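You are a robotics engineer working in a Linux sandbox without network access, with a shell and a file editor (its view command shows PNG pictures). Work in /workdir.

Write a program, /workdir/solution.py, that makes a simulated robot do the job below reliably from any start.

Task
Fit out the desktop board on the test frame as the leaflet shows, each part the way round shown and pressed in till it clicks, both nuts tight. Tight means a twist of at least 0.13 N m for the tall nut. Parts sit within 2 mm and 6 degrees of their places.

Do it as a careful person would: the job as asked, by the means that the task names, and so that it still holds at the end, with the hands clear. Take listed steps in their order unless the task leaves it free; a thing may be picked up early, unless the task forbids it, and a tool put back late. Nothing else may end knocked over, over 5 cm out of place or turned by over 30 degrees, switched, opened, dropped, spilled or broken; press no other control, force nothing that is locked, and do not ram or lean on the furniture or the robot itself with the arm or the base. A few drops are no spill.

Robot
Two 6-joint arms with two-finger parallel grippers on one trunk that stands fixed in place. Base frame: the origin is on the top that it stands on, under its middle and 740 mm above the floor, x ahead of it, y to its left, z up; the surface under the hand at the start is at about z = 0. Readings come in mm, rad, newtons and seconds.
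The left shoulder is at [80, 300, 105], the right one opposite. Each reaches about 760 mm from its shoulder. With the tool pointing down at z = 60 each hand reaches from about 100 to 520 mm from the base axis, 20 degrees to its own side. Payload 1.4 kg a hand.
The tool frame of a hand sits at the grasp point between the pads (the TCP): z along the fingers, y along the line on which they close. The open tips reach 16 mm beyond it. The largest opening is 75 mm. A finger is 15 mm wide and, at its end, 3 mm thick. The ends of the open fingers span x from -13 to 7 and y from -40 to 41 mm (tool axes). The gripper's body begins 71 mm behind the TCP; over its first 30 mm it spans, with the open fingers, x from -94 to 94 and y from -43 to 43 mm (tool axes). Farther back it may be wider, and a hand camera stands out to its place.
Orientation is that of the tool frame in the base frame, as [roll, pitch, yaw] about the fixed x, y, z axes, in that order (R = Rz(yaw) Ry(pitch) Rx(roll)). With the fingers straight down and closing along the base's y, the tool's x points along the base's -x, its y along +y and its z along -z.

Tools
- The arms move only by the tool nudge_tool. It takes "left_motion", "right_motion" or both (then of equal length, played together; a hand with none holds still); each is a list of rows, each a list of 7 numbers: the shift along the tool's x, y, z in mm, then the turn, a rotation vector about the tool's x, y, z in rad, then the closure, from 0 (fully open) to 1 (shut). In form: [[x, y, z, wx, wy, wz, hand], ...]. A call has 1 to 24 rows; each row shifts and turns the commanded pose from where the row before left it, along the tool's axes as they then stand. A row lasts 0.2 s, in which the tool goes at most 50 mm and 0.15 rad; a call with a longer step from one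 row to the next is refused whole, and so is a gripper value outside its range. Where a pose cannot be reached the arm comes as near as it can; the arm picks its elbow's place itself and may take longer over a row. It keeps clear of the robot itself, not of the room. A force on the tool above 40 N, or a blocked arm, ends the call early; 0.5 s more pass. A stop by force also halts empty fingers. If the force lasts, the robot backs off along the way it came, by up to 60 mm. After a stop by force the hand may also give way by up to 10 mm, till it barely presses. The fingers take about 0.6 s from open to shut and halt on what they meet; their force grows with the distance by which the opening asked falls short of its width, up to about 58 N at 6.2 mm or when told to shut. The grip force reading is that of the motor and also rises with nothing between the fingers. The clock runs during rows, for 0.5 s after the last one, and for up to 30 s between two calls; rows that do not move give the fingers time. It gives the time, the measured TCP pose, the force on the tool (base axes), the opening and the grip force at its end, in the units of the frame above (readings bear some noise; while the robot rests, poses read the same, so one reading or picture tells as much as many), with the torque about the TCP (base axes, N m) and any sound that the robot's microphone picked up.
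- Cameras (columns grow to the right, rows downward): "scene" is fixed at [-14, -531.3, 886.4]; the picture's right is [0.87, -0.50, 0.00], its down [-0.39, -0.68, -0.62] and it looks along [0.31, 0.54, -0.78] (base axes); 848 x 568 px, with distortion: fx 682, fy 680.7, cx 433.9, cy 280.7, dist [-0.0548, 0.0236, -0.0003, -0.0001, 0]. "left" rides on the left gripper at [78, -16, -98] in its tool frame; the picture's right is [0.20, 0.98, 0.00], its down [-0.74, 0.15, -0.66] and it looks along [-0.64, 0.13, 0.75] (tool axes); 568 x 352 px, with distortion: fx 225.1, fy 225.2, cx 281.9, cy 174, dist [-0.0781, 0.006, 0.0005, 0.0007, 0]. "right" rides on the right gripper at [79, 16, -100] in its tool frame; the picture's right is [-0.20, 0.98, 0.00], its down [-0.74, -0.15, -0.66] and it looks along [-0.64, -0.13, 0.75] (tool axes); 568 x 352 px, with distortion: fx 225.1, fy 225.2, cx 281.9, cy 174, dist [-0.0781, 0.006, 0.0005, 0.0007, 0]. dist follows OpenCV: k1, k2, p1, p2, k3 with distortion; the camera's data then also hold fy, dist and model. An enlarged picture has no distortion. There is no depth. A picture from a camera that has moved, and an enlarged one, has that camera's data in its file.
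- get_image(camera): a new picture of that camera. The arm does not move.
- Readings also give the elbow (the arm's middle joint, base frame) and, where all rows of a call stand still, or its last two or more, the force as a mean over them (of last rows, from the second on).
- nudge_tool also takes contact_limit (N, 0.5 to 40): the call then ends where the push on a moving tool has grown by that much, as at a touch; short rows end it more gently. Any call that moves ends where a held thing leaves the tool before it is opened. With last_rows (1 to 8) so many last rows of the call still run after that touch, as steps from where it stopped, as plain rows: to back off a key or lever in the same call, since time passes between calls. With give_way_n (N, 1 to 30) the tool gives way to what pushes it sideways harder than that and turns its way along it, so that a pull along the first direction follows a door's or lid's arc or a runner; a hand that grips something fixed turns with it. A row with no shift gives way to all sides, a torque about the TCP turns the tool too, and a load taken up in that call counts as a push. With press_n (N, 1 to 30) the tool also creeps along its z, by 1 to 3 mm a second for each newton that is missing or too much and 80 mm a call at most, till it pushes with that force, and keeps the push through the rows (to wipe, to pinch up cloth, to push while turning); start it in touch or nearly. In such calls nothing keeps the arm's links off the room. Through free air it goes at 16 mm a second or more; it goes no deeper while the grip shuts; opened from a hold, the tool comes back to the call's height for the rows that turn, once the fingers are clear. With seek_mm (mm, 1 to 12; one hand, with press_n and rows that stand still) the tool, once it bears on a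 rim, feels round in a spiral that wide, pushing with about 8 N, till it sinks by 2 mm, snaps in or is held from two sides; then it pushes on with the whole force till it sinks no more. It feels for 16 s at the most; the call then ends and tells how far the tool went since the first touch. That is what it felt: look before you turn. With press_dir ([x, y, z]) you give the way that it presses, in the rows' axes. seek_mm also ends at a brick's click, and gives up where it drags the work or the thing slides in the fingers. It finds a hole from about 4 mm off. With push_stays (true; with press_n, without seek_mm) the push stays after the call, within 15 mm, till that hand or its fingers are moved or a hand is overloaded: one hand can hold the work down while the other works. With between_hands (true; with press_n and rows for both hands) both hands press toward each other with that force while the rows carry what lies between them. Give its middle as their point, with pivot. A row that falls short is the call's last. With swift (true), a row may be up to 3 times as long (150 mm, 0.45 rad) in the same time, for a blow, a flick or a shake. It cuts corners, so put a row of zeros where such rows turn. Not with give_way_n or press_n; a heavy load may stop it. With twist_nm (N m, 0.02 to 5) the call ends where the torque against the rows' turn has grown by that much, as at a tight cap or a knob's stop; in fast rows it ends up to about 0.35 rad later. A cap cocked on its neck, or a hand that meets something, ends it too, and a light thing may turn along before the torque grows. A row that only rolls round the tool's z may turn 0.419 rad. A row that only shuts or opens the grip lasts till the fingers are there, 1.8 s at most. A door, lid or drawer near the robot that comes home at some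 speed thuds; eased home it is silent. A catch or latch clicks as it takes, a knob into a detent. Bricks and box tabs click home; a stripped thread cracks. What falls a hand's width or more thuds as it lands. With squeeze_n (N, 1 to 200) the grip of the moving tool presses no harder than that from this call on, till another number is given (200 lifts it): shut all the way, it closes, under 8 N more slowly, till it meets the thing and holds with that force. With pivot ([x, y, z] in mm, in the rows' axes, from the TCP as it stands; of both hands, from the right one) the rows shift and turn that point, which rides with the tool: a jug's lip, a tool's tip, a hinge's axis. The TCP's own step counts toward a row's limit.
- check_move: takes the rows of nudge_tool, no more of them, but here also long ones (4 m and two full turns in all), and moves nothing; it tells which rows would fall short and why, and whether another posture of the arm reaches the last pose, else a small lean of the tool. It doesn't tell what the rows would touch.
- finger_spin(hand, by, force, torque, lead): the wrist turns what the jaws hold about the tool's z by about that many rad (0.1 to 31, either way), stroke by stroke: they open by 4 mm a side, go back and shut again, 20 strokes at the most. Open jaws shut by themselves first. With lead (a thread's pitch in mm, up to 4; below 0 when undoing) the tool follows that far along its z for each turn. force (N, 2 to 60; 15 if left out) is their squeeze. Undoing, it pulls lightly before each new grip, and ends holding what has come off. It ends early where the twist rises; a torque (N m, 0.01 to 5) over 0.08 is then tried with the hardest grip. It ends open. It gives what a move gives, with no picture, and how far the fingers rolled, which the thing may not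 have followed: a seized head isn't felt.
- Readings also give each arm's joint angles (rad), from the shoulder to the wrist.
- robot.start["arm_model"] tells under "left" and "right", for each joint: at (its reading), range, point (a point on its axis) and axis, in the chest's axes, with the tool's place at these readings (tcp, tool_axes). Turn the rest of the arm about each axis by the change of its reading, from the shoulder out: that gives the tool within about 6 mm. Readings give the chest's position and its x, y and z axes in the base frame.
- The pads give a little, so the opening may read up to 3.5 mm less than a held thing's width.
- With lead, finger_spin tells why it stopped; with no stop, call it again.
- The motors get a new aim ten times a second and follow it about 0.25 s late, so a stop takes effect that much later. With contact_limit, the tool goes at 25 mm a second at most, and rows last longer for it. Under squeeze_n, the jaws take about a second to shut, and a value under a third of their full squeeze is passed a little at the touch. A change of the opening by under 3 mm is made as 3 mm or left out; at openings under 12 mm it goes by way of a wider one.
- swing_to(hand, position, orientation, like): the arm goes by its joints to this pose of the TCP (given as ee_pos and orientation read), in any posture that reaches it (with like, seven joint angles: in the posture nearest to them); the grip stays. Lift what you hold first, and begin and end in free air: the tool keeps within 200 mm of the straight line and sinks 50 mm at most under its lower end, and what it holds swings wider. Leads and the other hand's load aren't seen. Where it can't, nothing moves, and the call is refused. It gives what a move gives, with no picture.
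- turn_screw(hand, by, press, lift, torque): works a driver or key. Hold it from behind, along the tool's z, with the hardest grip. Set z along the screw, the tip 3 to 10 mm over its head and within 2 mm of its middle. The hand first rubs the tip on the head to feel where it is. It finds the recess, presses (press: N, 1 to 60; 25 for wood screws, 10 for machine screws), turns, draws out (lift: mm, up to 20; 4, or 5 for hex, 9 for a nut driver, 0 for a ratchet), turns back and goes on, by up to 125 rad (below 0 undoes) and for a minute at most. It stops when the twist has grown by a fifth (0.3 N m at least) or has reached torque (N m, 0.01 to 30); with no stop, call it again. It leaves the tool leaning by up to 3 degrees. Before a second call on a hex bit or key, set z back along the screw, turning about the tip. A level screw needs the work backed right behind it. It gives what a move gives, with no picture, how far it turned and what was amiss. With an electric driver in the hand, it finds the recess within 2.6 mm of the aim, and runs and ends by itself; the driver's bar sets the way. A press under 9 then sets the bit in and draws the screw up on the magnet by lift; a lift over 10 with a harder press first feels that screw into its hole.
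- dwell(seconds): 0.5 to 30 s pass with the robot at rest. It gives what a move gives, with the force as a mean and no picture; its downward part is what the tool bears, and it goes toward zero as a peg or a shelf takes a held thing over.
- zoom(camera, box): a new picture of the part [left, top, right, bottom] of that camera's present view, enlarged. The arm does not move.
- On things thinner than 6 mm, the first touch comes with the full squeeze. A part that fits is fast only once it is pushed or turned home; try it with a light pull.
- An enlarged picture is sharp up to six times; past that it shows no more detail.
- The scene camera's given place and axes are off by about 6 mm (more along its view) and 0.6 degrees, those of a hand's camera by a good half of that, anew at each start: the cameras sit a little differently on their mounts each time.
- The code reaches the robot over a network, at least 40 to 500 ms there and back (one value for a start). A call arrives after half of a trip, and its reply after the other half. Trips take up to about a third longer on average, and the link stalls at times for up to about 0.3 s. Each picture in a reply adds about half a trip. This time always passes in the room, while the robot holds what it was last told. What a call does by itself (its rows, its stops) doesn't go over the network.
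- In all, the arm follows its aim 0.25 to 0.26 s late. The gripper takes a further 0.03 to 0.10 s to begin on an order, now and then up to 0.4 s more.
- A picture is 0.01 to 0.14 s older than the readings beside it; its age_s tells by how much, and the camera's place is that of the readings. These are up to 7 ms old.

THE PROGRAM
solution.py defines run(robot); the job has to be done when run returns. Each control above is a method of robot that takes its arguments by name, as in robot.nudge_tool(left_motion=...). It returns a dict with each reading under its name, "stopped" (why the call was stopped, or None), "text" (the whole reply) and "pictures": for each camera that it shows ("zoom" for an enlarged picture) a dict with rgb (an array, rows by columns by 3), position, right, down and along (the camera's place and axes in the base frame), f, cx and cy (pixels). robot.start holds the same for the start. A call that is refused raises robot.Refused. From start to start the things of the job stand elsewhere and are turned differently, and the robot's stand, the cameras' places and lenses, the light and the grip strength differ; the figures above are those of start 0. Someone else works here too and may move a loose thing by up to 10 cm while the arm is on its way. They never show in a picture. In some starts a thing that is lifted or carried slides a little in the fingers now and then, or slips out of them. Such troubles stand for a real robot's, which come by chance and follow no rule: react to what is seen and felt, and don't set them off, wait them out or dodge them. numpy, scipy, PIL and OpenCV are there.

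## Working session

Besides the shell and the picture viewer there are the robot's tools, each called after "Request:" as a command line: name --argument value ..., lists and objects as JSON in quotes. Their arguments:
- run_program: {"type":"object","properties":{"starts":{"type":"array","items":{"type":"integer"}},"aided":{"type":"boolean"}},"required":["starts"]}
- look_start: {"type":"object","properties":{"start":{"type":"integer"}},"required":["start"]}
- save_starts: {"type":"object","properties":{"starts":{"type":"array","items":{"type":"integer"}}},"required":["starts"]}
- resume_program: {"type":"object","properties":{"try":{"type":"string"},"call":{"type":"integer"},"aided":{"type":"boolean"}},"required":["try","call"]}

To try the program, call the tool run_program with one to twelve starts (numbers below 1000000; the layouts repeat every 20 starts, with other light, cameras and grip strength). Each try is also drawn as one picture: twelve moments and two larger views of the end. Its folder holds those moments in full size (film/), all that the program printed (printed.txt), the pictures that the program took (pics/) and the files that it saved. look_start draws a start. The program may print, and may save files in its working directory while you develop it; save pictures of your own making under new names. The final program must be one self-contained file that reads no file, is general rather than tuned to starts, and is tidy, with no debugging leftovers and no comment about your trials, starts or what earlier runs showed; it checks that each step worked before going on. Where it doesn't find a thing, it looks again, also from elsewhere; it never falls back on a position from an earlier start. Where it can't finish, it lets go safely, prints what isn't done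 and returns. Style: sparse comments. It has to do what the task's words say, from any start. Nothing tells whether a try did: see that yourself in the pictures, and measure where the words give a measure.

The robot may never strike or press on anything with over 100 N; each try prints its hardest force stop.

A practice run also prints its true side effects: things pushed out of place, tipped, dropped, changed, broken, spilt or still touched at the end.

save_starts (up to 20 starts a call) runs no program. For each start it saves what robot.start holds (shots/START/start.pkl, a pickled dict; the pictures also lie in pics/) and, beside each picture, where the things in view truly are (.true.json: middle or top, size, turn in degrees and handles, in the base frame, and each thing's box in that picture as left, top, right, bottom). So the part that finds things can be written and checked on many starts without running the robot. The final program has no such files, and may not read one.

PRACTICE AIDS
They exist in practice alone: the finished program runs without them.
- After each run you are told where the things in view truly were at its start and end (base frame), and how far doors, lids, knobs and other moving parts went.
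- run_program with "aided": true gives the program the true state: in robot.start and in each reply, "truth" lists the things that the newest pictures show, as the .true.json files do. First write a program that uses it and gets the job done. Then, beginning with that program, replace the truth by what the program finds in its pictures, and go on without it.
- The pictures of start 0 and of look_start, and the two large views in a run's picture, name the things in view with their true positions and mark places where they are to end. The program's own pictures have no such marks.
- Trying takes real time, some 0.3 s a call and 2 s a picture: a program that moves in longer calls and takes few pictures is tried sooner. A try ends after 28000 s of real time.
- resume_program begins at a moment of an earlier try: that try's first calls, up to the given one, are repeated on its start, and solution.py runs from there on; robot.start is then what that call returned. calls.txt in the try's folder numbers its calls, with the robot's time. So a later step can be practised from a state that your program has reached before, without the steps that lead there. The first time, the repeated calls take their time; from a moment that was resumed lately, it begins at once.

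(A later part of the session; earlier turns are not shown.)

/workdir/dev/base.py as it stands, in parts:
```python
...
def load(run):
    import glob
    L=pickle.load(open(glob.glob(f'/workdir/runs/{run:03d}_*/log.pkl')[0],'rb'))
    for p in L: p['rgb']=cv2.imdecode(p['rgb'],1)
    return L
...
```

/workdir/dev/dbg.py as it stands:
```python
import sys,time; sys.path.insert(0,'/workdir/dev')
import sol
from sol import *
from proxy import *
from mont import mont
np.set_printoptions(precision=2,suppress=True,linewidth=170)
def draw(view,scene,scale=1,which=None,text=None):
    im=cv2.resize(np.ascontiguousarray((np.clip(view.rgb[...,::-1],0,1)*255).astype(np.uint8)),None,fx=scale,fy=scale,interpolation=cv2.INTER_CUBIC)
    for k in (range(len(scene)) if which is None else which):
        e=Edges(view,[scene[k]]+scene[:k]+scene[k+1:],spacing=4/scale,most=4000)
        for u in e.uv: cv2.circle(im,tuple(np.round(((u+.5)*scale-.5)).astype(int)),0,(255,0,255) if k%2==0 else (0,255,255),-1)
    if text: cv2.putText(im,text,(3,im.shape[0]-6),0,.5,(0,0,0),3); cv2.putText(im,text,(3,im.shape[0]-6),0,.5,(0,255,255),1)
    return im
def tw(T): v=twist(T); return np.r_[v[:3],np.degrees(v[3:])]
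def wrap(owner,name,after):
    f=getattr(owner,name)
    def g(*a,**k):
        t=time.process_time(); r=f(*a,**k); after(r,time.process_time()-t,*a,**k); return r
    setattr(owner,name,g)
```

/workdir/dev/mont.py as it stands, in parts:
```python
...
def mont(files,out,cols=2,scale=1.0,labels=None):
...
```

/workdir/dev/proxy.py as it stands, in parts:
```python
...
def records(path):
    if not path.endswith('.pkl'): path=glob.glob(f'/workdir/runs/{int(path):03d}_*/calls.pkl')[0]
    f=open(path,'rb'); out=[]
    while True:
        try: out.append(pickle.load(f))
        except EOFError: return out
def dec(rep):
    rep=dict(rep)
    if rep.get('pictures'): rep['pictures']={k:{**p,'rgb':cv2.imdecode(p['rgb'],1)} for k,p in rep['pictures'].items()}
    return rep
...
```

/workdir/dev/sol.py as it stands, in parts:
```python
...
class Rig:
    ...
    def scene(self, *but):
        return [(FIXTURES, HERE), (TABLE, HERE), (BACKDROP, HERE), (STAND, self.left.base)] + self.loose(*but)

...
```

```bash
cd /workdir && cat dev/cad2.py; python3 -c "
import json;p=json.load(open('dev/params.json'));print(type(p));print({k:(round(v,2) if isinstance(v,float) else v) for k,v in p.items()} if isinstance(p,dict) else p)" | cut -c1-5000
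```

```text
PALE=(.72,.7,.66)
def slab(outline,y0,y1,c,**k): return prism(outline,y0,y1,c,1,**k)
def bench():
    x,a,b,r,z=P('mat',x=-10,sx=280,sy=760,r=10,z=-21.6); z0,=P('mat',z0=-29.6)
    S=prism(rounded(x,0,a,b,r),z0,z,BROWN,top=MAT,round_=True)
    a,b,h=P('frame',sx=216,sy=252,z=-18); S+=box(0,0,a,b,z,h,DARK)
    a,b,t,l,h=P('corner',x=110,y=128,t=8,l=38,z=-10)
    for u in(-1,1):
        for v in(-1,1): S+=block(u*(a-l),u*a,v*(b-t),v*b,z,h,BLACK,top=DARK)+block(u*(a-t),u*a,v*(b-l),v*b,z,h,BLACK,top=DARK)
    for n,v in (('hm1',(15,250,19,146,8,134,-4)),('hm2',(-35,250,19,146,8,134,-4)),('hg',(20,-180,92,13,80,2,-14)),('ht',(60,-250,36,13,25,2,-14)),('hp',(60,-315,63,21,51,9.5,-12)),('hb',(-70,-315,17,25,5,13,-10)),('hz',(-70,-250,17,22,5,10,-12))):
        x,y,a,b,i,j,h=P(n,**dict(zip('x y sx sy ix iy z'.split(),v))); S+=pocket(x,y,a,b,i,j,z,h,.8,PINK)
    x,y,a,b,h=P('hr',x=10,y=-189,sx=50,sy=6,z=-9); S+=box(x,y,a,b,z,h,PINK)
    x,y,a,h=P('hc',x=-95,y=175,s=26,z=-13.6); S+=box(x,y,a,a,z,h,PINK)
    x,y1,y2,d,h=P('peg',x=-95,y1=255,y2=310,d=3.8,z=-10)
    for y in(y1,y2): S+=rod(x,y,d,z,h,STEEL,12)
    x,y,a,b=P('label',x=-136,y=322,sx=14,sy=80); S+=box(x,y,a,b,z,z+.05,CREAM)
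    return S
def cpu():
    a,t,c,o,l,r,h=P('Cpu',s=37.5,t=1.2,cut=6,o=10,lid=29,r=3,h=4); a/=2
    return (prism([(-a,-a),(a,-a),(a,a),(c-a,a),(-a,a-c)],0,t,GREEN)+prism([(c-a,a),(-a,a-c),(-a,a-o),(o-a,a)],t,t+.05,ORANGE)
            +prism(rounded(0,0,l,l,r),t,h,WHITE,round_=True))
def cooler():
    a,b,h,w,l,z0,z1,d=P('Cool',sx=52,sy=52,h=30,tw=16,tl=47,t0=1,t1=3,hole=5)
    S=box(0,0,a,b,0,h,STEEL)+box(0,0,w,2*l,z0,z1,PALE,top=WHITE)
    o,t,cl,c0,c1=P('Cool',o=27,ct=1.8,cl=8,c0=29,c1=34)
    for u in(-1,1):
        S+=rod(0,u*40,d,z1,z1+.05,DARK,12)
        for v in(-1,1): S+=block(u*(o-cl),u*o,v*(o-t),v*o,c0,c1,DARK)+block(u*(o-t),u*o,v*(o-cl),v*o,c0,c1,DARK)
    return S
def nut():
    d,D,a,h,o=P('Nut',d=11,D=17,a=32,h=44,hole=4.2)
    return rod(0,0,d,0,a,STEEL)+rod(0,0,D,a,h,STEEL)+rod(0,0,o,-.05,h+.05,BLACK,12)
def fan():
    a,r,h,D,d=P('Fan',s=50,r=4,h=15,D=47,d=17)
    return prism(rounded(0,0,a,a,r),0,h,BLACK,top=DARK,round_=True)+rod(0,0,D,h,h+.03,BLACK,28)+rod(0,0,d,h,h+.06,RED)
def memory():
    t,l,h,w,L,z0,z1=P('Mem',t=1.3,l=133,h=31,w=7,L=127,z0=8,z1=32)
    y0,y1,a,s0,s1,sy0,sy1=P('Mem',y0=16,y1=58,lw=6,s0=14,s1=29,sy0=16,sy1=56)
    return box(0,0,t,l,0,h,GREEN)+box(0,0,w,L,z0,z1,RED)+block(-a/2,a/2,y0,y1,z1,z1+.05,WHITE)+block(-w/2-.05,w/2+.05,sy0,sy1,s0,s1,WHITE)
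def power():
    a,b,h,c,d,h2,e,f,f0,h3=P('Pow',px=50.6,py=8.8,ph=10,cx=52,cy=11,ch=16,bx=46,b1=5.5,b0=2,bh=38)
    g,g0,g1,g2=P('Pow',ox=38,oy=5,o0=18,o1=36)
    return box(0,0,a,b,0,h,WHITE)+box(0,0,c,d,h,h2,WHITE)+block(-e/2,e/2,-f,-f0,h2,h3,DARK)+block(-g/2,g/2,-f0,g0,g1,g2,ORANGE)
def beeper():
    a,b,h,d,H=P('Beep',sx=4.2,sy=9.6,h=12,d=12,H=23)
    return box(0,0,a,b,0,h,BLACK)+rod(0,0,d,h,H,BLACK)
def boot():
    a,b,h,c,d,H,r=P('Boot',px=4.5,py=12,h=12,sx=9,sy=18,H=48,r=2.5)
    return box(0,0,a,b,0,h,STEEL)+prism(rounded(0,0,c,d,r),h,H,YELLOW,round_=True)
def tester():
    t,l,h,x0,x1,H=P('Test',t=1.6,l=24,h=9,x0=-30,x1=26,H=56)
    a,b,c,d,e=P('Test',dx0=-18,dx1=12,dz0=32,dz1=52,dy=7); f,g,i,j,k=P('Test',cx0=-11,cx1=5,cz0=13,cz1=28,cy=2.5)
    return box(0,0,l,t,0,h,GOLD)+slab(rounded((x0+x1)/2,(h+H)/2,x1-x0,H-h,2),-t/2,t/2,RED,round_=True)+block(a,b,-e,-t/2,c,d,BLACK)+block(f,g,-k,-t/2,i,j,BLACK)
def graphics():
    t,l,h,g,x0,x1,H=P('Gfx',t=1.6,l=84,h=9,g=7,x0=-70,x1=70,H=62)
    a,b,c,d,e=P('Gfx',sx0=-55,sx1=25,sz0=16,sz1=56,sy=12); y0,y1,z0,z1,w=P('Gfx',y0=-14,y1=3,z0=8,z1=68,w=1)
    return box(0,0,l,t,0,g,GOLD)+box(0,0,l,t,g,h,GREEN)+block(x0,x1,-t/2,t/2,h,H,GREEN)+block(a,b,-e,-t/2,c,d,BLACK)+block(x1,x1+w,y0,y1,z0,z1,PALE)
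LEV=[16,8,-2,-14,-28,-42,-58]
def finger(op):
    G=[(5.8,-5,0,1.8),(6.5,-12.5,0,3.7),(6.5,-21.5,0.2,5.5),(6.5,-32,.9,8.3),(6.5,-46,1.7,14.3),(6.5,-68,2.7,21),(6.5,-95,3,25)]
    R=[P(f'F{k}',**dict(zip('xf xb yi yo'.split(),g))) for k,g in enumerate(G)]; S=[]
    for s in(-1,1):
        Q=[[(x,s*(op/2+y),z) for x,y in((a,c),(b,c),(b,d),(a,d))] for (a,b,c,d),z in zip(R,LEV)]
        for k,(a,b) in enumerate(zip(Q,Q[1:])): S+=loft(a,b,BLACK,faint=k>=5)
    return S
<class 'dict'>
{'tray.sx': 199.77, 'tray.sy': 235.92, 'tray.z': -10.71, 'tray.r': 7.37, 'cpu.x': 8, 'cpu.y': -18, 'cpu.s': 43.75, 'cpu.h': 4.05, 'cpu.gold': 31.06, 'cpu.gx': 0.01, 'cpu.inner': 38.04, 'cpu.l': 11.81, 'cpu.top': 6.57, 'cpu.bev': 1.2, 'tri.x': -22.01, 'tri.y': 12.02, 'tri.l': 9.19, 'stud.d': 40.01, 'stud.w': 7.0, 'stud.h': 9.08, 'stud.top': 19.84, 'stud.dia': 3.97, 'mem.x1': -46, 'mem.x2': -70.99, 'mem.y': -24.0, 'mem.w': 7.02, 'mem.i': 1.75, 'mem.h': 7.45, 'mem.l': 133.45, 'mem.tl': 6.13, 'mem.th': 17.09, 'mem.tw': 6.9, 'mem.bev': 1.21, 'mem.tb': 2.71, 'x16.x': 8.03, 'x16.y': 66, 'x16.sx': 89.44, 'x16.sy': 7.16, 'x16.ix': 87.3, 'x16.iy': 1.95, 'x16.h': 9.63, 'x16.bev': 1.18, 'x1.x': 38.04, 'x1.y': 92, 'x1.sx': 29.5, 'x1.sy': 7.16, 'x1.ix': 24.44, 'x1.iy': 1.94, 'x1.h': 9.6, 'x1.bev': 1.21, 'beep.x': 68, 'beep.y': 25.0, 'beep.sx': 8.56, 'beep.sy': 14.49, 'beep.ix': 5.29, 'beep.iy': 11.19, 'beep.h': 9.08, 'beep.bev': 1.64, 'usb.x': 68, 'usb.y': -37.96, 'usb.sx': 8.58, 'usb.sy': 16.02, 'usb.ix': 5.71, 'usb.iy': 13.09, 'usb.h': 12.48, 'usb.bev': 1.46, 'pow.x': 29.99, 'pow.y': -90, 'pow.sx': 55.96, 'pow.sy': 14.0, 'pow.ix': 51.31, 'pow.iy': 9.36, 'pow.h': 11.06, 'pow.bev': 1.14, 'chipset.x': -51.96, 'chipset.y': 84, 'chipset.s': 22.0, 'chipset.h': 4.45, 'choke.x': 43.98, 'choke.y': 5.99, 'choke.d': 10.0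, 'choke.s': 7.59, 'choke.h': 5.52, 'cap.d': 6.49, 'cap.h': 7.54, 'cap0.x': 51.98, 'cap0.y': 43.98, 'cap1.x': 42.0, 'cap1.y': 44.02, 'cap2.x': 72.01, 'cap2.y': -5.98, 'cap3.x': 56.0, 'cap3.y': -68.01, 'cap4.x': 45.99, 'cap4.y': -68.01, 'chip.s': 7.13, 'chip.h': 0.77, 'chip0.x': 53.23, 'chip0.y': 16.94, 'chip1.x': 28.56, 'chip1.y': 41.58, 'chip2.x': -69.76, 'chip2.y': 86.31, 'chip3.x': 70.72, 'chip3.y': 79.06, 'screw.x': 80.06, 'screw.y': 96.03, 'screw.d': 5.34, 'screw.h': 0.58, 'mark.x': 30.02, 'mark.y': -80.53, 'mark.sx': 10.1, 'mark.sy': 3.08, 'pcb.sx': 170.04, 'pcb.sy': 202.07, 'tray.z0': -18.18, 'Cpu.s': 38.62, 'Cpu.t': 1.07, 'Cpu.cut': 5.88, 'Cpu.o': 10.76, 'Cpu.lid': 27.45, 'Cpu.r': 3.23, 'Cpu.h': 4.0, 'Boot.px': 4.15, 'Boot.py': 12.22, 'Boot.h': 11.23, 'Boot.sx': 9.09, 'Boot.sy': 18.31, 'Boot.H': 48.0, 'Boot.r': 3.5, 'Mem.t': 1.33, 'Mem.l': 133.07, 'Mem.h': 31.05, 'Mem.w': 6.61, 'Mem.L': 125.97, 'Mem.z0': 7.3, 'Mem.z1': 32.0, 'Mem.y0': 17.9, 'Mem.y1': 56.14, 'Mem.lw': 5.53, 'Mem.s0': 13.19, 'Mem.s1': 27.13, 'Mem.sy0': 17.86, 'Mem.sy1': 56.11, 'Cool.sx': 53.88, 'Cool.sy': 53.91, 'Cool.h': 30.25, 'Cool.tw': 16.26, 'Cool.tl': 47.08, 'Cool.t0': 3.15, 'Cool.t1': 3.29, 'Cool.hole': 4.9, 'Cool.o': 26.91, 'Cool.ct': 1.57, 'Cool.cl': 8.6, 'Cool.c0': 30.27, 'Cool.c1': 34.0, 'Test.t': 1.75, 'Test.l': 24.0, 'Test.h': 7.42, 'Test.x0': -30.62, 'Test.x1': 25.21, 'Test.H': 56.0, 'Test.dx0': -16.69, 'Test.dx1': 11.1, 'Test.dz0': 34.3, 'Test.dz1': 53.72, 'Test.dy': 7.22, 'Test.cx0': -12.67, 'Test.cx1': 7.42, 'Test.cz0': 8.06, 'Test.cz1': 28.18, 'Test.cy': 2.27, 'Pow.px': 50.86, 'Pow.py': 8.08, 'Pow.ph': 9.28, 'Pow.cx': 52.27, 'Pow.cy': 10.81, 'Pow.ch': 15.01, 'Pow.bx': 46.19, 'Pow.b1': 5.2, 'Pow.b0': 1.15, 'Pow.bh': 38.0, 'Pow.ox': 38.26, 'Pow.oy': 5.0, 'Pow.o0': 15.28, 'Pow.o1': 36.62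, 'Nut.d': 11.02, 'Nut.D': 17.89, 'Nut.a': 31.93, 'Nut.h': 44.0, 'Nut.hole': 4.65, 'mat.x': -10.2, 'mat.sx': 279.58, 'mat.sy': 761.42, 'mat.r': 7.5, 'mat.z': -21.41, 'mat.z0': -29.6, 'frame.sx': 214.62, 'frame.sy': 240.11, 'frame.z': -17.17, 'corner.x': 107.56, 'corner.y': 126.25, 'corner.t': 11.46, 'corner.l': 32.96, 'corner.z': -12.77, 'hm1.x': 15.08, 'hm1.y': 250.81, 'hm1.sx': 19.44, 'hm1.sy': 145.69, 'hm1.ix': 8.09, 'hm1.iy': 133.89, 'hm1.z': -8.34, 'hm2.x': -34.97, 'hm2.y': 250.78, 'hm2.sx': 19.42, 'hm2.sy': 145.61, 'hm2.ix': 8.41, 'hm2.iy': 133.93, 'hm2.z': -8.3, 'hg.x': 19.32, 'hg.y': -179.22, 'hg.sx': 94.69, 'hg.sy': 9.18, 'hg.ix': 82.88, 'hg.iy': 1.09, 'hg.z': -10.88, 'ht.x': 59.81, 'ht.y': -248.83, 'ht.sx': 36.87, 'ht.sy': 8.56, 'ht.ix': 26.16, 'ht.iy': -0.27, 'ht.z': -18.74, 'hp.x': 59.76, 'hp.y': -315.76, 'hp.sx': 63.68, 'hp.sy': 21.58, 'hp.ix': 51.41, 'hp.iy': 9.17, 'hp.z': -12.96, 'hb.x': -70.48, 'hb.y': -315.7, 'hb.sx': 17.35, 'hb.sy': 24.69, 'hb.ix': 5.65, 'hb.iy': 11.88, 'hb.z': -12.48, 'hz.x': -70.35, 'hz.y': -245.58, 'hz.sx': 16.59, 'hz.sy': 22.55, 'hz.ix': 14.47, 'hz.iy': 8.98, 'hz.z': -4.47, 'hr.x': 10.07, 'hr.y': -187.39, 'hr.sx': 50.09, 'hr.sy': 7.26, 'hr.z': -8.3, 'hc.x': -95.02, 'hc.y': 175.67, 'hc.s': 24.24, 'hc.z': -13.59, 'peg.x': -95.02, 'peg.y1': 250.68, 'peg.y2': 305.79, 'peg.d': 3.05, 'peg.z': -9.42, 'label.x': -137.17, 'label.y': 317.72, 'label.sx': 14.14, 'label.sy': 82.05, 'Gfx.t': 1.11, 'Gfx.l': 84.0, 'Gfx.h': 7.77, 'Gfx.g': 5.34, 'Gfx.x0': -72.28, 'Gfx.x1': 73.04, 'Gfx.H': 59.98, 'Gfx.sx0': -56.89, 'Gfx.sx1': 22.41, 'Gfx.sz0': 16.0, 'Gfx.sz1': 57.45, 'Gfx.sy': 10.26, 'Gfx.y0': -15.36, 'Gfx.y1': 1.64, 'Gfx.z0': 7.73, 'Gfx.z1': 68.0, 'Gfx.w': 1.26, 'Beep.sx': 4.92, 'Beep.sy': 6.68, 'Beep.h': 12.31, 'Beep.d': 12.09, 'Beep.H': 23.0, 'Fan.s':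 50.01, 'Fan.r': 3.18, 'Fan.h': 15.0, 'Fan.D': 46.8, 'Fan.d': 18.72, 'F0
```

View /workdir/start0/pics/000_scene.png

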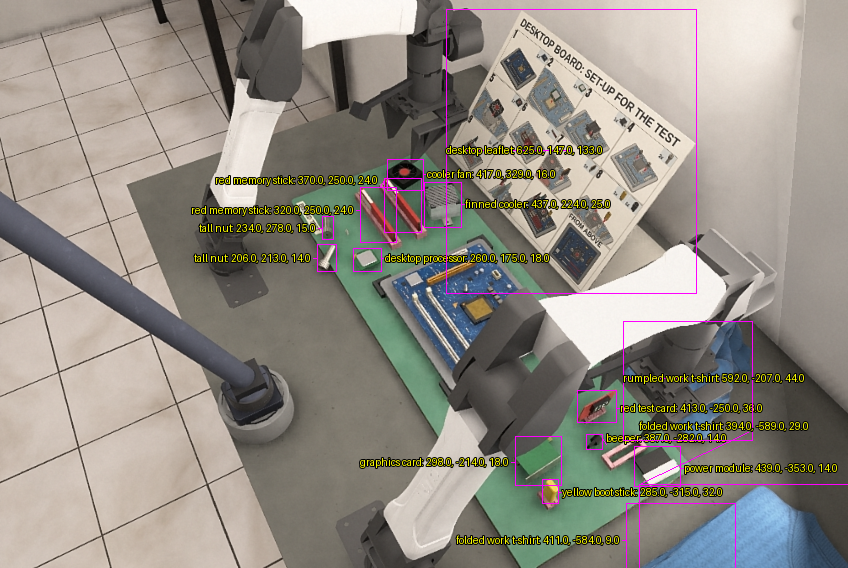

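```bash
cd /workdir && cat dev/mont.py dev/cad.py | head -120; python3 - <<'E'
import json,glob,numpy as np
j=json.load(open(glob.glob('shots/0/pics/*scene.true.json')[0]))
print(str(j)[:900])
E
```

```text
import sys, cv2, numpy as np
def mont(files,out,cols=2,scale=1.0,labels=None):
    ims=[cv2.imread(f) if isinstance(f,str) else f for f in files]
    h=max(i.shape[0] for i in ims); w=max(i.shape[1] for i in ims)
    rows=(len(ims)+cols-1)//cols
    M=np.zeros((rows*h,cols*w,3),np.uint8)
    for k,i in enumerate(ims):
        i=i.copy()
        lab=labels[k] if labels else (files[k].split('/')[-1][:-4] if isinstance(files[k],str) else str(k))
        cv2.putText(i,str(lab),(3,14),0,0.5,(0,0,0),3); cv2.putText(i,str(lab),(3,14),0,0.5,(0,255,255),1)
        M[k//cols*h:k//cols*h+i.shape[0],k%cols*w:k%cols*w+i.shape[1]]=i
    if scale!=1: M=cv2.resize(M,None,fx=scale,fy=scale,interpolation=cv2.INTER_AREA if scale<1 else cv2.INTER_CUBIC)
    cv2.imwrite(out,M)
if __name__=='__main__':
    mont(sys.argv[4:],sys.argv[1],int(sys.argv[2]),float(sys.argv[3]))
import sys,json,os; sys.path.insert(0,'/workdir/dev')
from sol import *
PF='/workdir/dev/params.json'
PAR=json.load(open(PF)) if os.path.exists(PF) else {}
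USED=[]
def P(pre,**k):
    out=[]
    for n,v in k.items():
        n=pre+'.'+n; PAR.setdefault(n,float(v)); USED.append(n); out.append(PAR[n])
    return out
BLUE=(.27,.43,.66); WHITE=(.9,.88,.85); CREAM=(.88,.85,.72); ORANGE=(.9,.6,.2); DARK=(.24,.24,.25); BLACK=(.12,.12,.12); GOLD=(.88,.72,.35)
GREY=(.62,.62,.63); STEEL=(.75,.73,.7); SLATE=(.47,.46,.46); MAT=(.45,.64,.51); PINK=(.9,.68,.72); RED=(.85,.28,.24); GREEN=(.33,.58,.36); YELLOW=(.95,.75,.2); TABLE=(.48,.47,.44); BROWN=(.4,.3,.22)
def board():
    S=prism(rounded(0,0,*P('pcb',sx=170,sy=200),3),-1.6,0,BLUE)
    a,b,z,r=P('tray',sx=200,sy=236,z=-9.6,r=8); S+=prism(rounded(0,0,a,b,r),P('tray',z0=-17)[0],z,GREY)
    x,y,a,h,g,gx=P('cpu',x=8,y=-17.5,s=45,h=3,gold=31,gx=0); S+=box(x,y,a,a,0,h,DARK)+box(x+gx,y,g,g,h,h+.05,GOLD)
    i,l,t,bv=P('cpu',inner=38.4,l=12,top=6,bev=1)
    for u in(-1,1):
        for v in(-1,1):
            S+=wall(0,x+u*(a/2-l),x+u*a/2,y+v*i/2,y+v*a/2,h,t,bv,DARK)+wall(1,y+v*(a/2-l),y+v*a/2,x+u*i/2,x+u*a/2,h,t,bv,DARK)
    a,b,c=P('tri',x=-21.8,y=12.2,l=9); S+=prism([(a,b),(a+c,b),(a,b-c)],0,.05,ORANGE)
    d,w,h,t,sd=P('stud',d=39.3,w=7,h=8,top=20.4,dia=3.8)
    for s in(-1,1): S+=rod(x,y+s*d,w,0,h,STEEL,faint=True)+rod(x,y+s*d,sd,h,t-1.2,STEEL)+loft(np.insert(ring(x,y+s*d,sd,12),2,t-1.2,1),np.insert(ring(x,y+s*d,2.2,12),2,t,1),STEEL,round_=True)
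    x1,x2,y,w,i,h,l,tl,th,tw,bv,tb=P('mem',x1=-45.6,x2=-70.6,y=-19,w=7.5,i=1.8,h=6,l=134,tl=6,th=16,tw=7.5,bev=1,tb=2)
    for x in(x1,x2):
        for s in(-1,1):
            S+=wall(1,y-l/2,y+l/2,x+s*i/2,x+s*w/2,0,h,bv,WHITE)+wall(0,x-tw/2,x+tw/2,y+s*l/2,y+s*(l/2+tl),0,th,tb,CREAM)
        S+=box(x,y,i,l,0,1,DARK,faint=True)
    for n,v,c in(('x16',(7.5,66.2,90,7.8,86,2,10,1),ORANGE),('x1',(37,92,28.3,7.4,24.5,2,10,1),WHITE),('beep',(68.5,26,8,14,4.4,9.4,8,1),CREAM),
                 ('usb',(68.3,-37,9,16,5,12.4,13,1),(.5,.55,.6)),('pow',(30.8,-89.4,57,14,52,9.5,11,1),WHITE)):
        x,y,a,b,i,j,h,bv=P(n,**dict(zip('x y sx sy ix iy h bev'.split(),v))); S+=pocket(x,y,a,b,i,j,0,h,bv,c)+box(x,y,i,j,0,2,DARK,faint=True)
    x,y,a,h=P('chipset',x=-52.3,y=81.7,s=21.5,h=5); S+=box(x,y,a,a,0,h,WHITE)
    x,y,d,a,h=P('choke',x=44.3,y=6.2,d=10,s=8,h=5)
    for k in range(6): S+=box(x,y-k*d,a,a,0,h,SLATE)
    d,h=P('cap',d=6.4,h=9)
    for k,c in enumerate([(50.5,43.3),(40.5,43.3),(70.8,-6),(55.6,-67.2),(45.7,-67.2)]): S+=rod(*P(f'cap{k}',x=c[0],y=c[1]),d,0,h,(.5,.58,.7),12,top=WHITE)
    a,h=P('chip',s=7,h=1)
    for k,c in enumerate([(52.7,17),(27.8,41.3),(-70,85),(70,78.7)]): S+=box(*P(f'chip{k}',x=c[0],y=c[1]),a,a,0,h,DARK)
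    x,y,d,h=P('screw',x=80,y=95,d=5.5,h=1)
    for u in(-1,1):
        for v in(-1,1): S+=rod(u*x,v*y,d,0,h,STEEL,12)
    x,y,a,b=P('mark',x=30.8,y=-79.9,sx=10,sy=3); S+=box(x,y,a,b,0,.05,ORANGE)
    return S
exec(open('/workdir/dev/cad2.py').read()) if os.path.exists('/workdir/dev/cad2.py') else None
def draw(view,scene,scale=1,which=None,C=None):
    im=cv2.resize(np.ascontiguousarray((view.rgb[...,::-1]*255).astype(np.uint8)),None,fx=scale,fy=scale,interpolation=cv2.INTER_CUBIC)
    for k in (range(len(scene)) if which is None else which):
        e=Edges(view,[scene[k]]+scene[:k]+scene[k+1:],spacing=4/scale,most=4000)
        for u in e.uv: cv2.circle(im,tuple(np.round(((u+.5)*scale-.5)).astype(int)),0,(255,0,255) if k%2==0 else (0,255,255),-1)
    return im
def bundle(bodies,cams,pairs,blurs,cam_sig=(3,.02),par_sig=1.0,verbose=True,fixed=()):
    """bodies: name->[builder,T,sigma6,T0]; cams: key->[C,C0]; pairs: (view,camkey,body,[occluder bodies])"""
    init=dict(PAR)
    for blur in blurs:
        shp={};dV={};names=[]
        for f in {b[0] for b in bodies.values()}:
            USED.clear(); shp[f]=Shape(f()); dV[f]={}
            for n in list(dict.fromkeys(USED)):
                init.setdefault(n,PAR[n])
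                if n in fixed: continue
                PAR[n]+=1e-3; dV[f][n]=(np.vstack([np.vstack(s[:2]) for s in f()])-shp[f].V)/1e-3; PAR[n]-=1e-3
                if n not in names: names.append(n)
        ix={n:i for i,n in enumerate(names)}; m=len(names)
        for k in [('c',k) for k in cams]+[('b',k) for k in bodies]: ix[k]=m; m+=6
        H=np.zeros((m,m)); g=np.zeros(m); tot=np.zeros(2)
        for n in names: H[ix[n],ix[n]]=1/par_sig**2; g[ix[n]]=(PAR[n]-init[n])/par_sig**2
        for k,c in cams.items():
            i=ix['c',k]; s=np.repeat(c[2] if len(c)>2 else cam_sig,3); H[i:i+6,i:i+6]+=np.diag(1/s**2); g[i:i+6]+=twist(inv(c[1])@c[0])/s**2
        for k,b in bodies.items():
            i=ix['b',k]; s=np.array(b[2],float); H[i:i+6,i:i+6]+=np.diag(1/s**2); g[i:i+6]+=twist(inv(b[3])@b[1])/s**2
        for v,ck,bk,occ in pairs:
            v.C=cams[ck][0]; f,T=bodies[bk][:2]
            e=Edges(v,[(shp[f],T)]+[(shp[bodies[o][0]],bodies[o][1]) if isinstance(o,str) else o for o in occ if o is not bk],spacing=4,most=1500)
            if len(e.X)<10: continue
            px=max(blur*e.scale,.9); e.search(2.5*px); M=inv(v.C)@T
            miss,w,J=e.pull(M,px); w=w/(1.2+.6*px)**2; tot+=e.match(M)
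            gc=J[:,:3]@M[:3,:3].T; Jc=-np.c_[gc,np.cross(app(M,e.X),gc)]
            Jp=[np.sum(J[:,:3]*(d[e.ends[:,0]]*(1-e.t[:,None])+d[e.ends[:,1]]*e.t[:,None]),1) for d in dV[f].values()]
            A=np.column_stack([J,Jc]+Jp); I=np.r_[ix['b',bk]+np.arange(6),ix['c',ck]+np.arange(6),[ix[n] for n in dV[f]]].astype(int)
            H[np.ix_(I,I)]+=A.T@(A*w[:,None]); g[I]+=A.T@(miss*w)
        d=-np.linalg.solve(H,g)*1.4
        for n in names: PAR[n]+=float(np.clip(d[ix[n]],-1.5*blur,1.5*blur))
        for k,c in cams.items(): c[0]=c[0]@step(d[ix['c',k]:][:6])
        for k,b in bodies.items(): b[1]=b[1]@step(d[ix['b',k]:][:6])
        if verbose: print(blur,round(tot[0]/tot[1],3),end='; ',flush=True)
    sd=np.sqrt(np.diag(np.linalg.inv(H))); last=None
    for n in names:
        a,b=n.split('.')
        if a!=last: print('\n'+a,end=': '); last=a
        print(f'{b}={PAR[n]:.2f}'+('?' if sd[ix[n]]>.15 else ''),end=' ')
    print()
def save(): json.dump(PAR,open(PF,'w'),indent=0)
{'time_s': 0.0, 'things': [{'name': 'desktop processor', 'centre': [260.0, 175.0, 18.0], 'size': [38.0, 38.0, 4.0], 'yaw': -90.0, 'tilt': 0, 'foot_top_z': [16.0, 20.0], 'box': [353, 248, 381, 271]}, {'name': 'finned cooler', 'centre': [437.0, 224.0, 25.0], 'size': [94.0, 54.0, 34.0], 'yaw': -105.0, 'tilt': 0, 'foot_top_z': [8.0, 42.0], 'box': [424, 182, 461, 227]}, {'name': 'tall nut', 'centre': [234.0, 278.0, 15.0], 'size': [17.0, 17.0, 44.0], 'yaw': 146.0, 'tilt': 85, 'foot_top_z': [2.0, 28.0], 'box': [322, 216, 333, 239]}, {'name': 'tall nut', 'centre': [206.0, 213.0, 14.0], 'size': [17.0, 17.0, 44.0], 'yaw': 144.0, 'tilt': 105, 'foot_top_z': [-3.0, 31.0], 'box': [317, 244, 336, 271]}, {'name': 'cooler fan', 'centre': [417.0, 329.0, 16.0], 'size': [50.0, 50.0, 15.0], 'yaw': 103.0, 'tilt':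 0, 'foot_top_z': [8.0, 23.0], 'box': [387, 159, 423, 190]}, {'name': 'red memory stick', 'centre'
```

```bash
cd /workdir && cat > dev/c1.py <<'E'
import sys; sys.path.insert(0,'/workdir/dev')
from dbg import *
import glob
def closeups():
    out=[]
    for d in sorted(glob.glob('/workdir/runs/008_*'),key=lambda s:int(s.split('start')[1])):
        try: B,TR,o=pickle.load(open(d+'/close.pkl','rb'))
        except Exception as e: print(d,e); continue
        R=records(d+'/calls.pkl')
        for n,th,p,k,C,H,op in o:
            out.append(dict(start=int(d.split('start')[1]),name=n,th=th,p=p,C=C,H=H,op=op,pic=dec(R[k][2])['pictures']['zoom']))
    return out
if __name__=='__main__':
    O=closeups(); pickle.dump(O,open('/workdir/dev/close8.pkl','wb'))
    key=sys.argv[1]
    L=[o for o in O if key in o['name']]; print(len(L))
    L=L[int(sys.argv[2])::int(sys.argv[3])][:int(sys.argv[4])]
    mont([o['pic']['rgb'][...,::-1] for o in L],'/tmp/a.png',3,float(sys.argv[5]),[f"{o['start']} t{o['th']['tilt']}" for o in L])
E
rm -f /tmp/a.png; python3 dev/c1.py graphics 0 2 12 .9
```

```text
30
```

View /tmp/a.png

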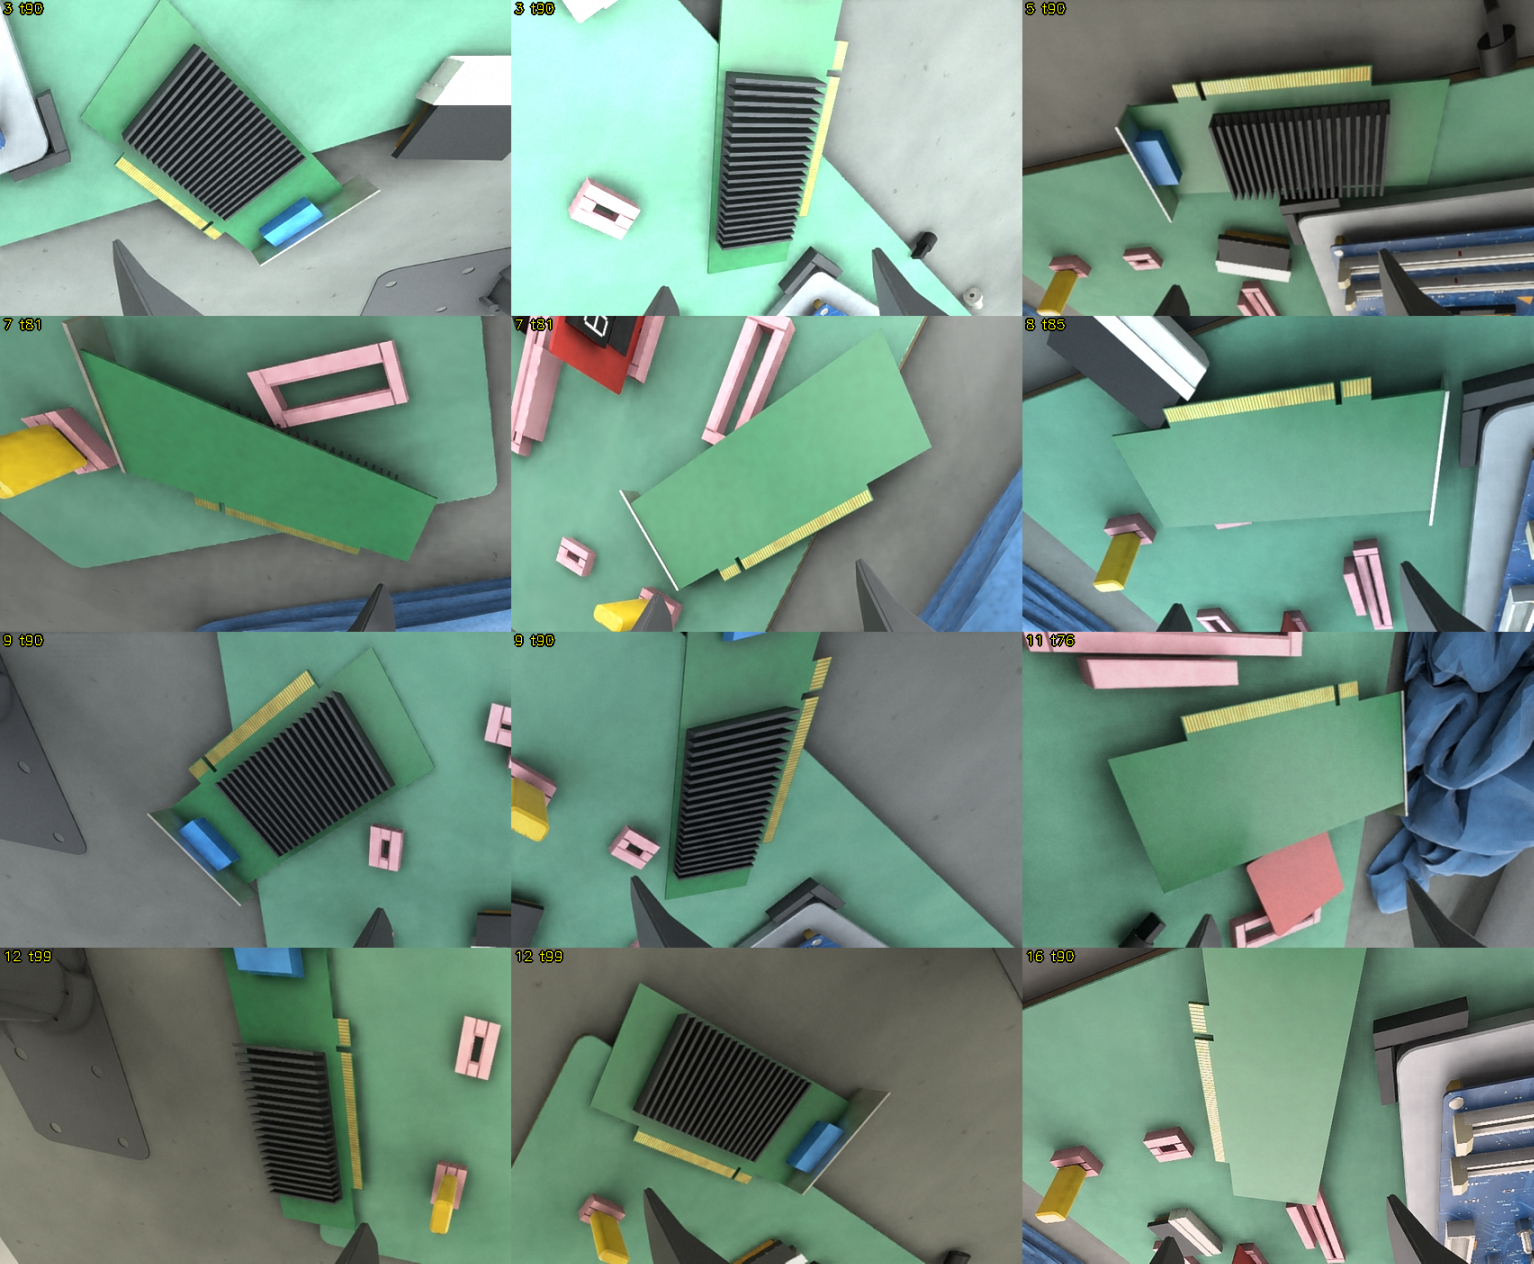

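```bash
cd /workdir && rm -f /tmp/a.png; python3 - <<'E'
import sys; sys.path.insert(0,'/workdir/dev')
from dbg import *
O=pickle.load(open('dev/close8.pkl','rb'))
L=[o for o in O if 'power' in o['name']][::3][:10]+[o for o in O if 'beeper' in o['name']][1::3][:10]
mont([o['pic']['rgb'][...,::-1] for o in L],'/tmp/a.png',4,.62,[f"{o['start']} t{o['th']['tilt']}" for o in L])
E
```

```text
(no output)
```

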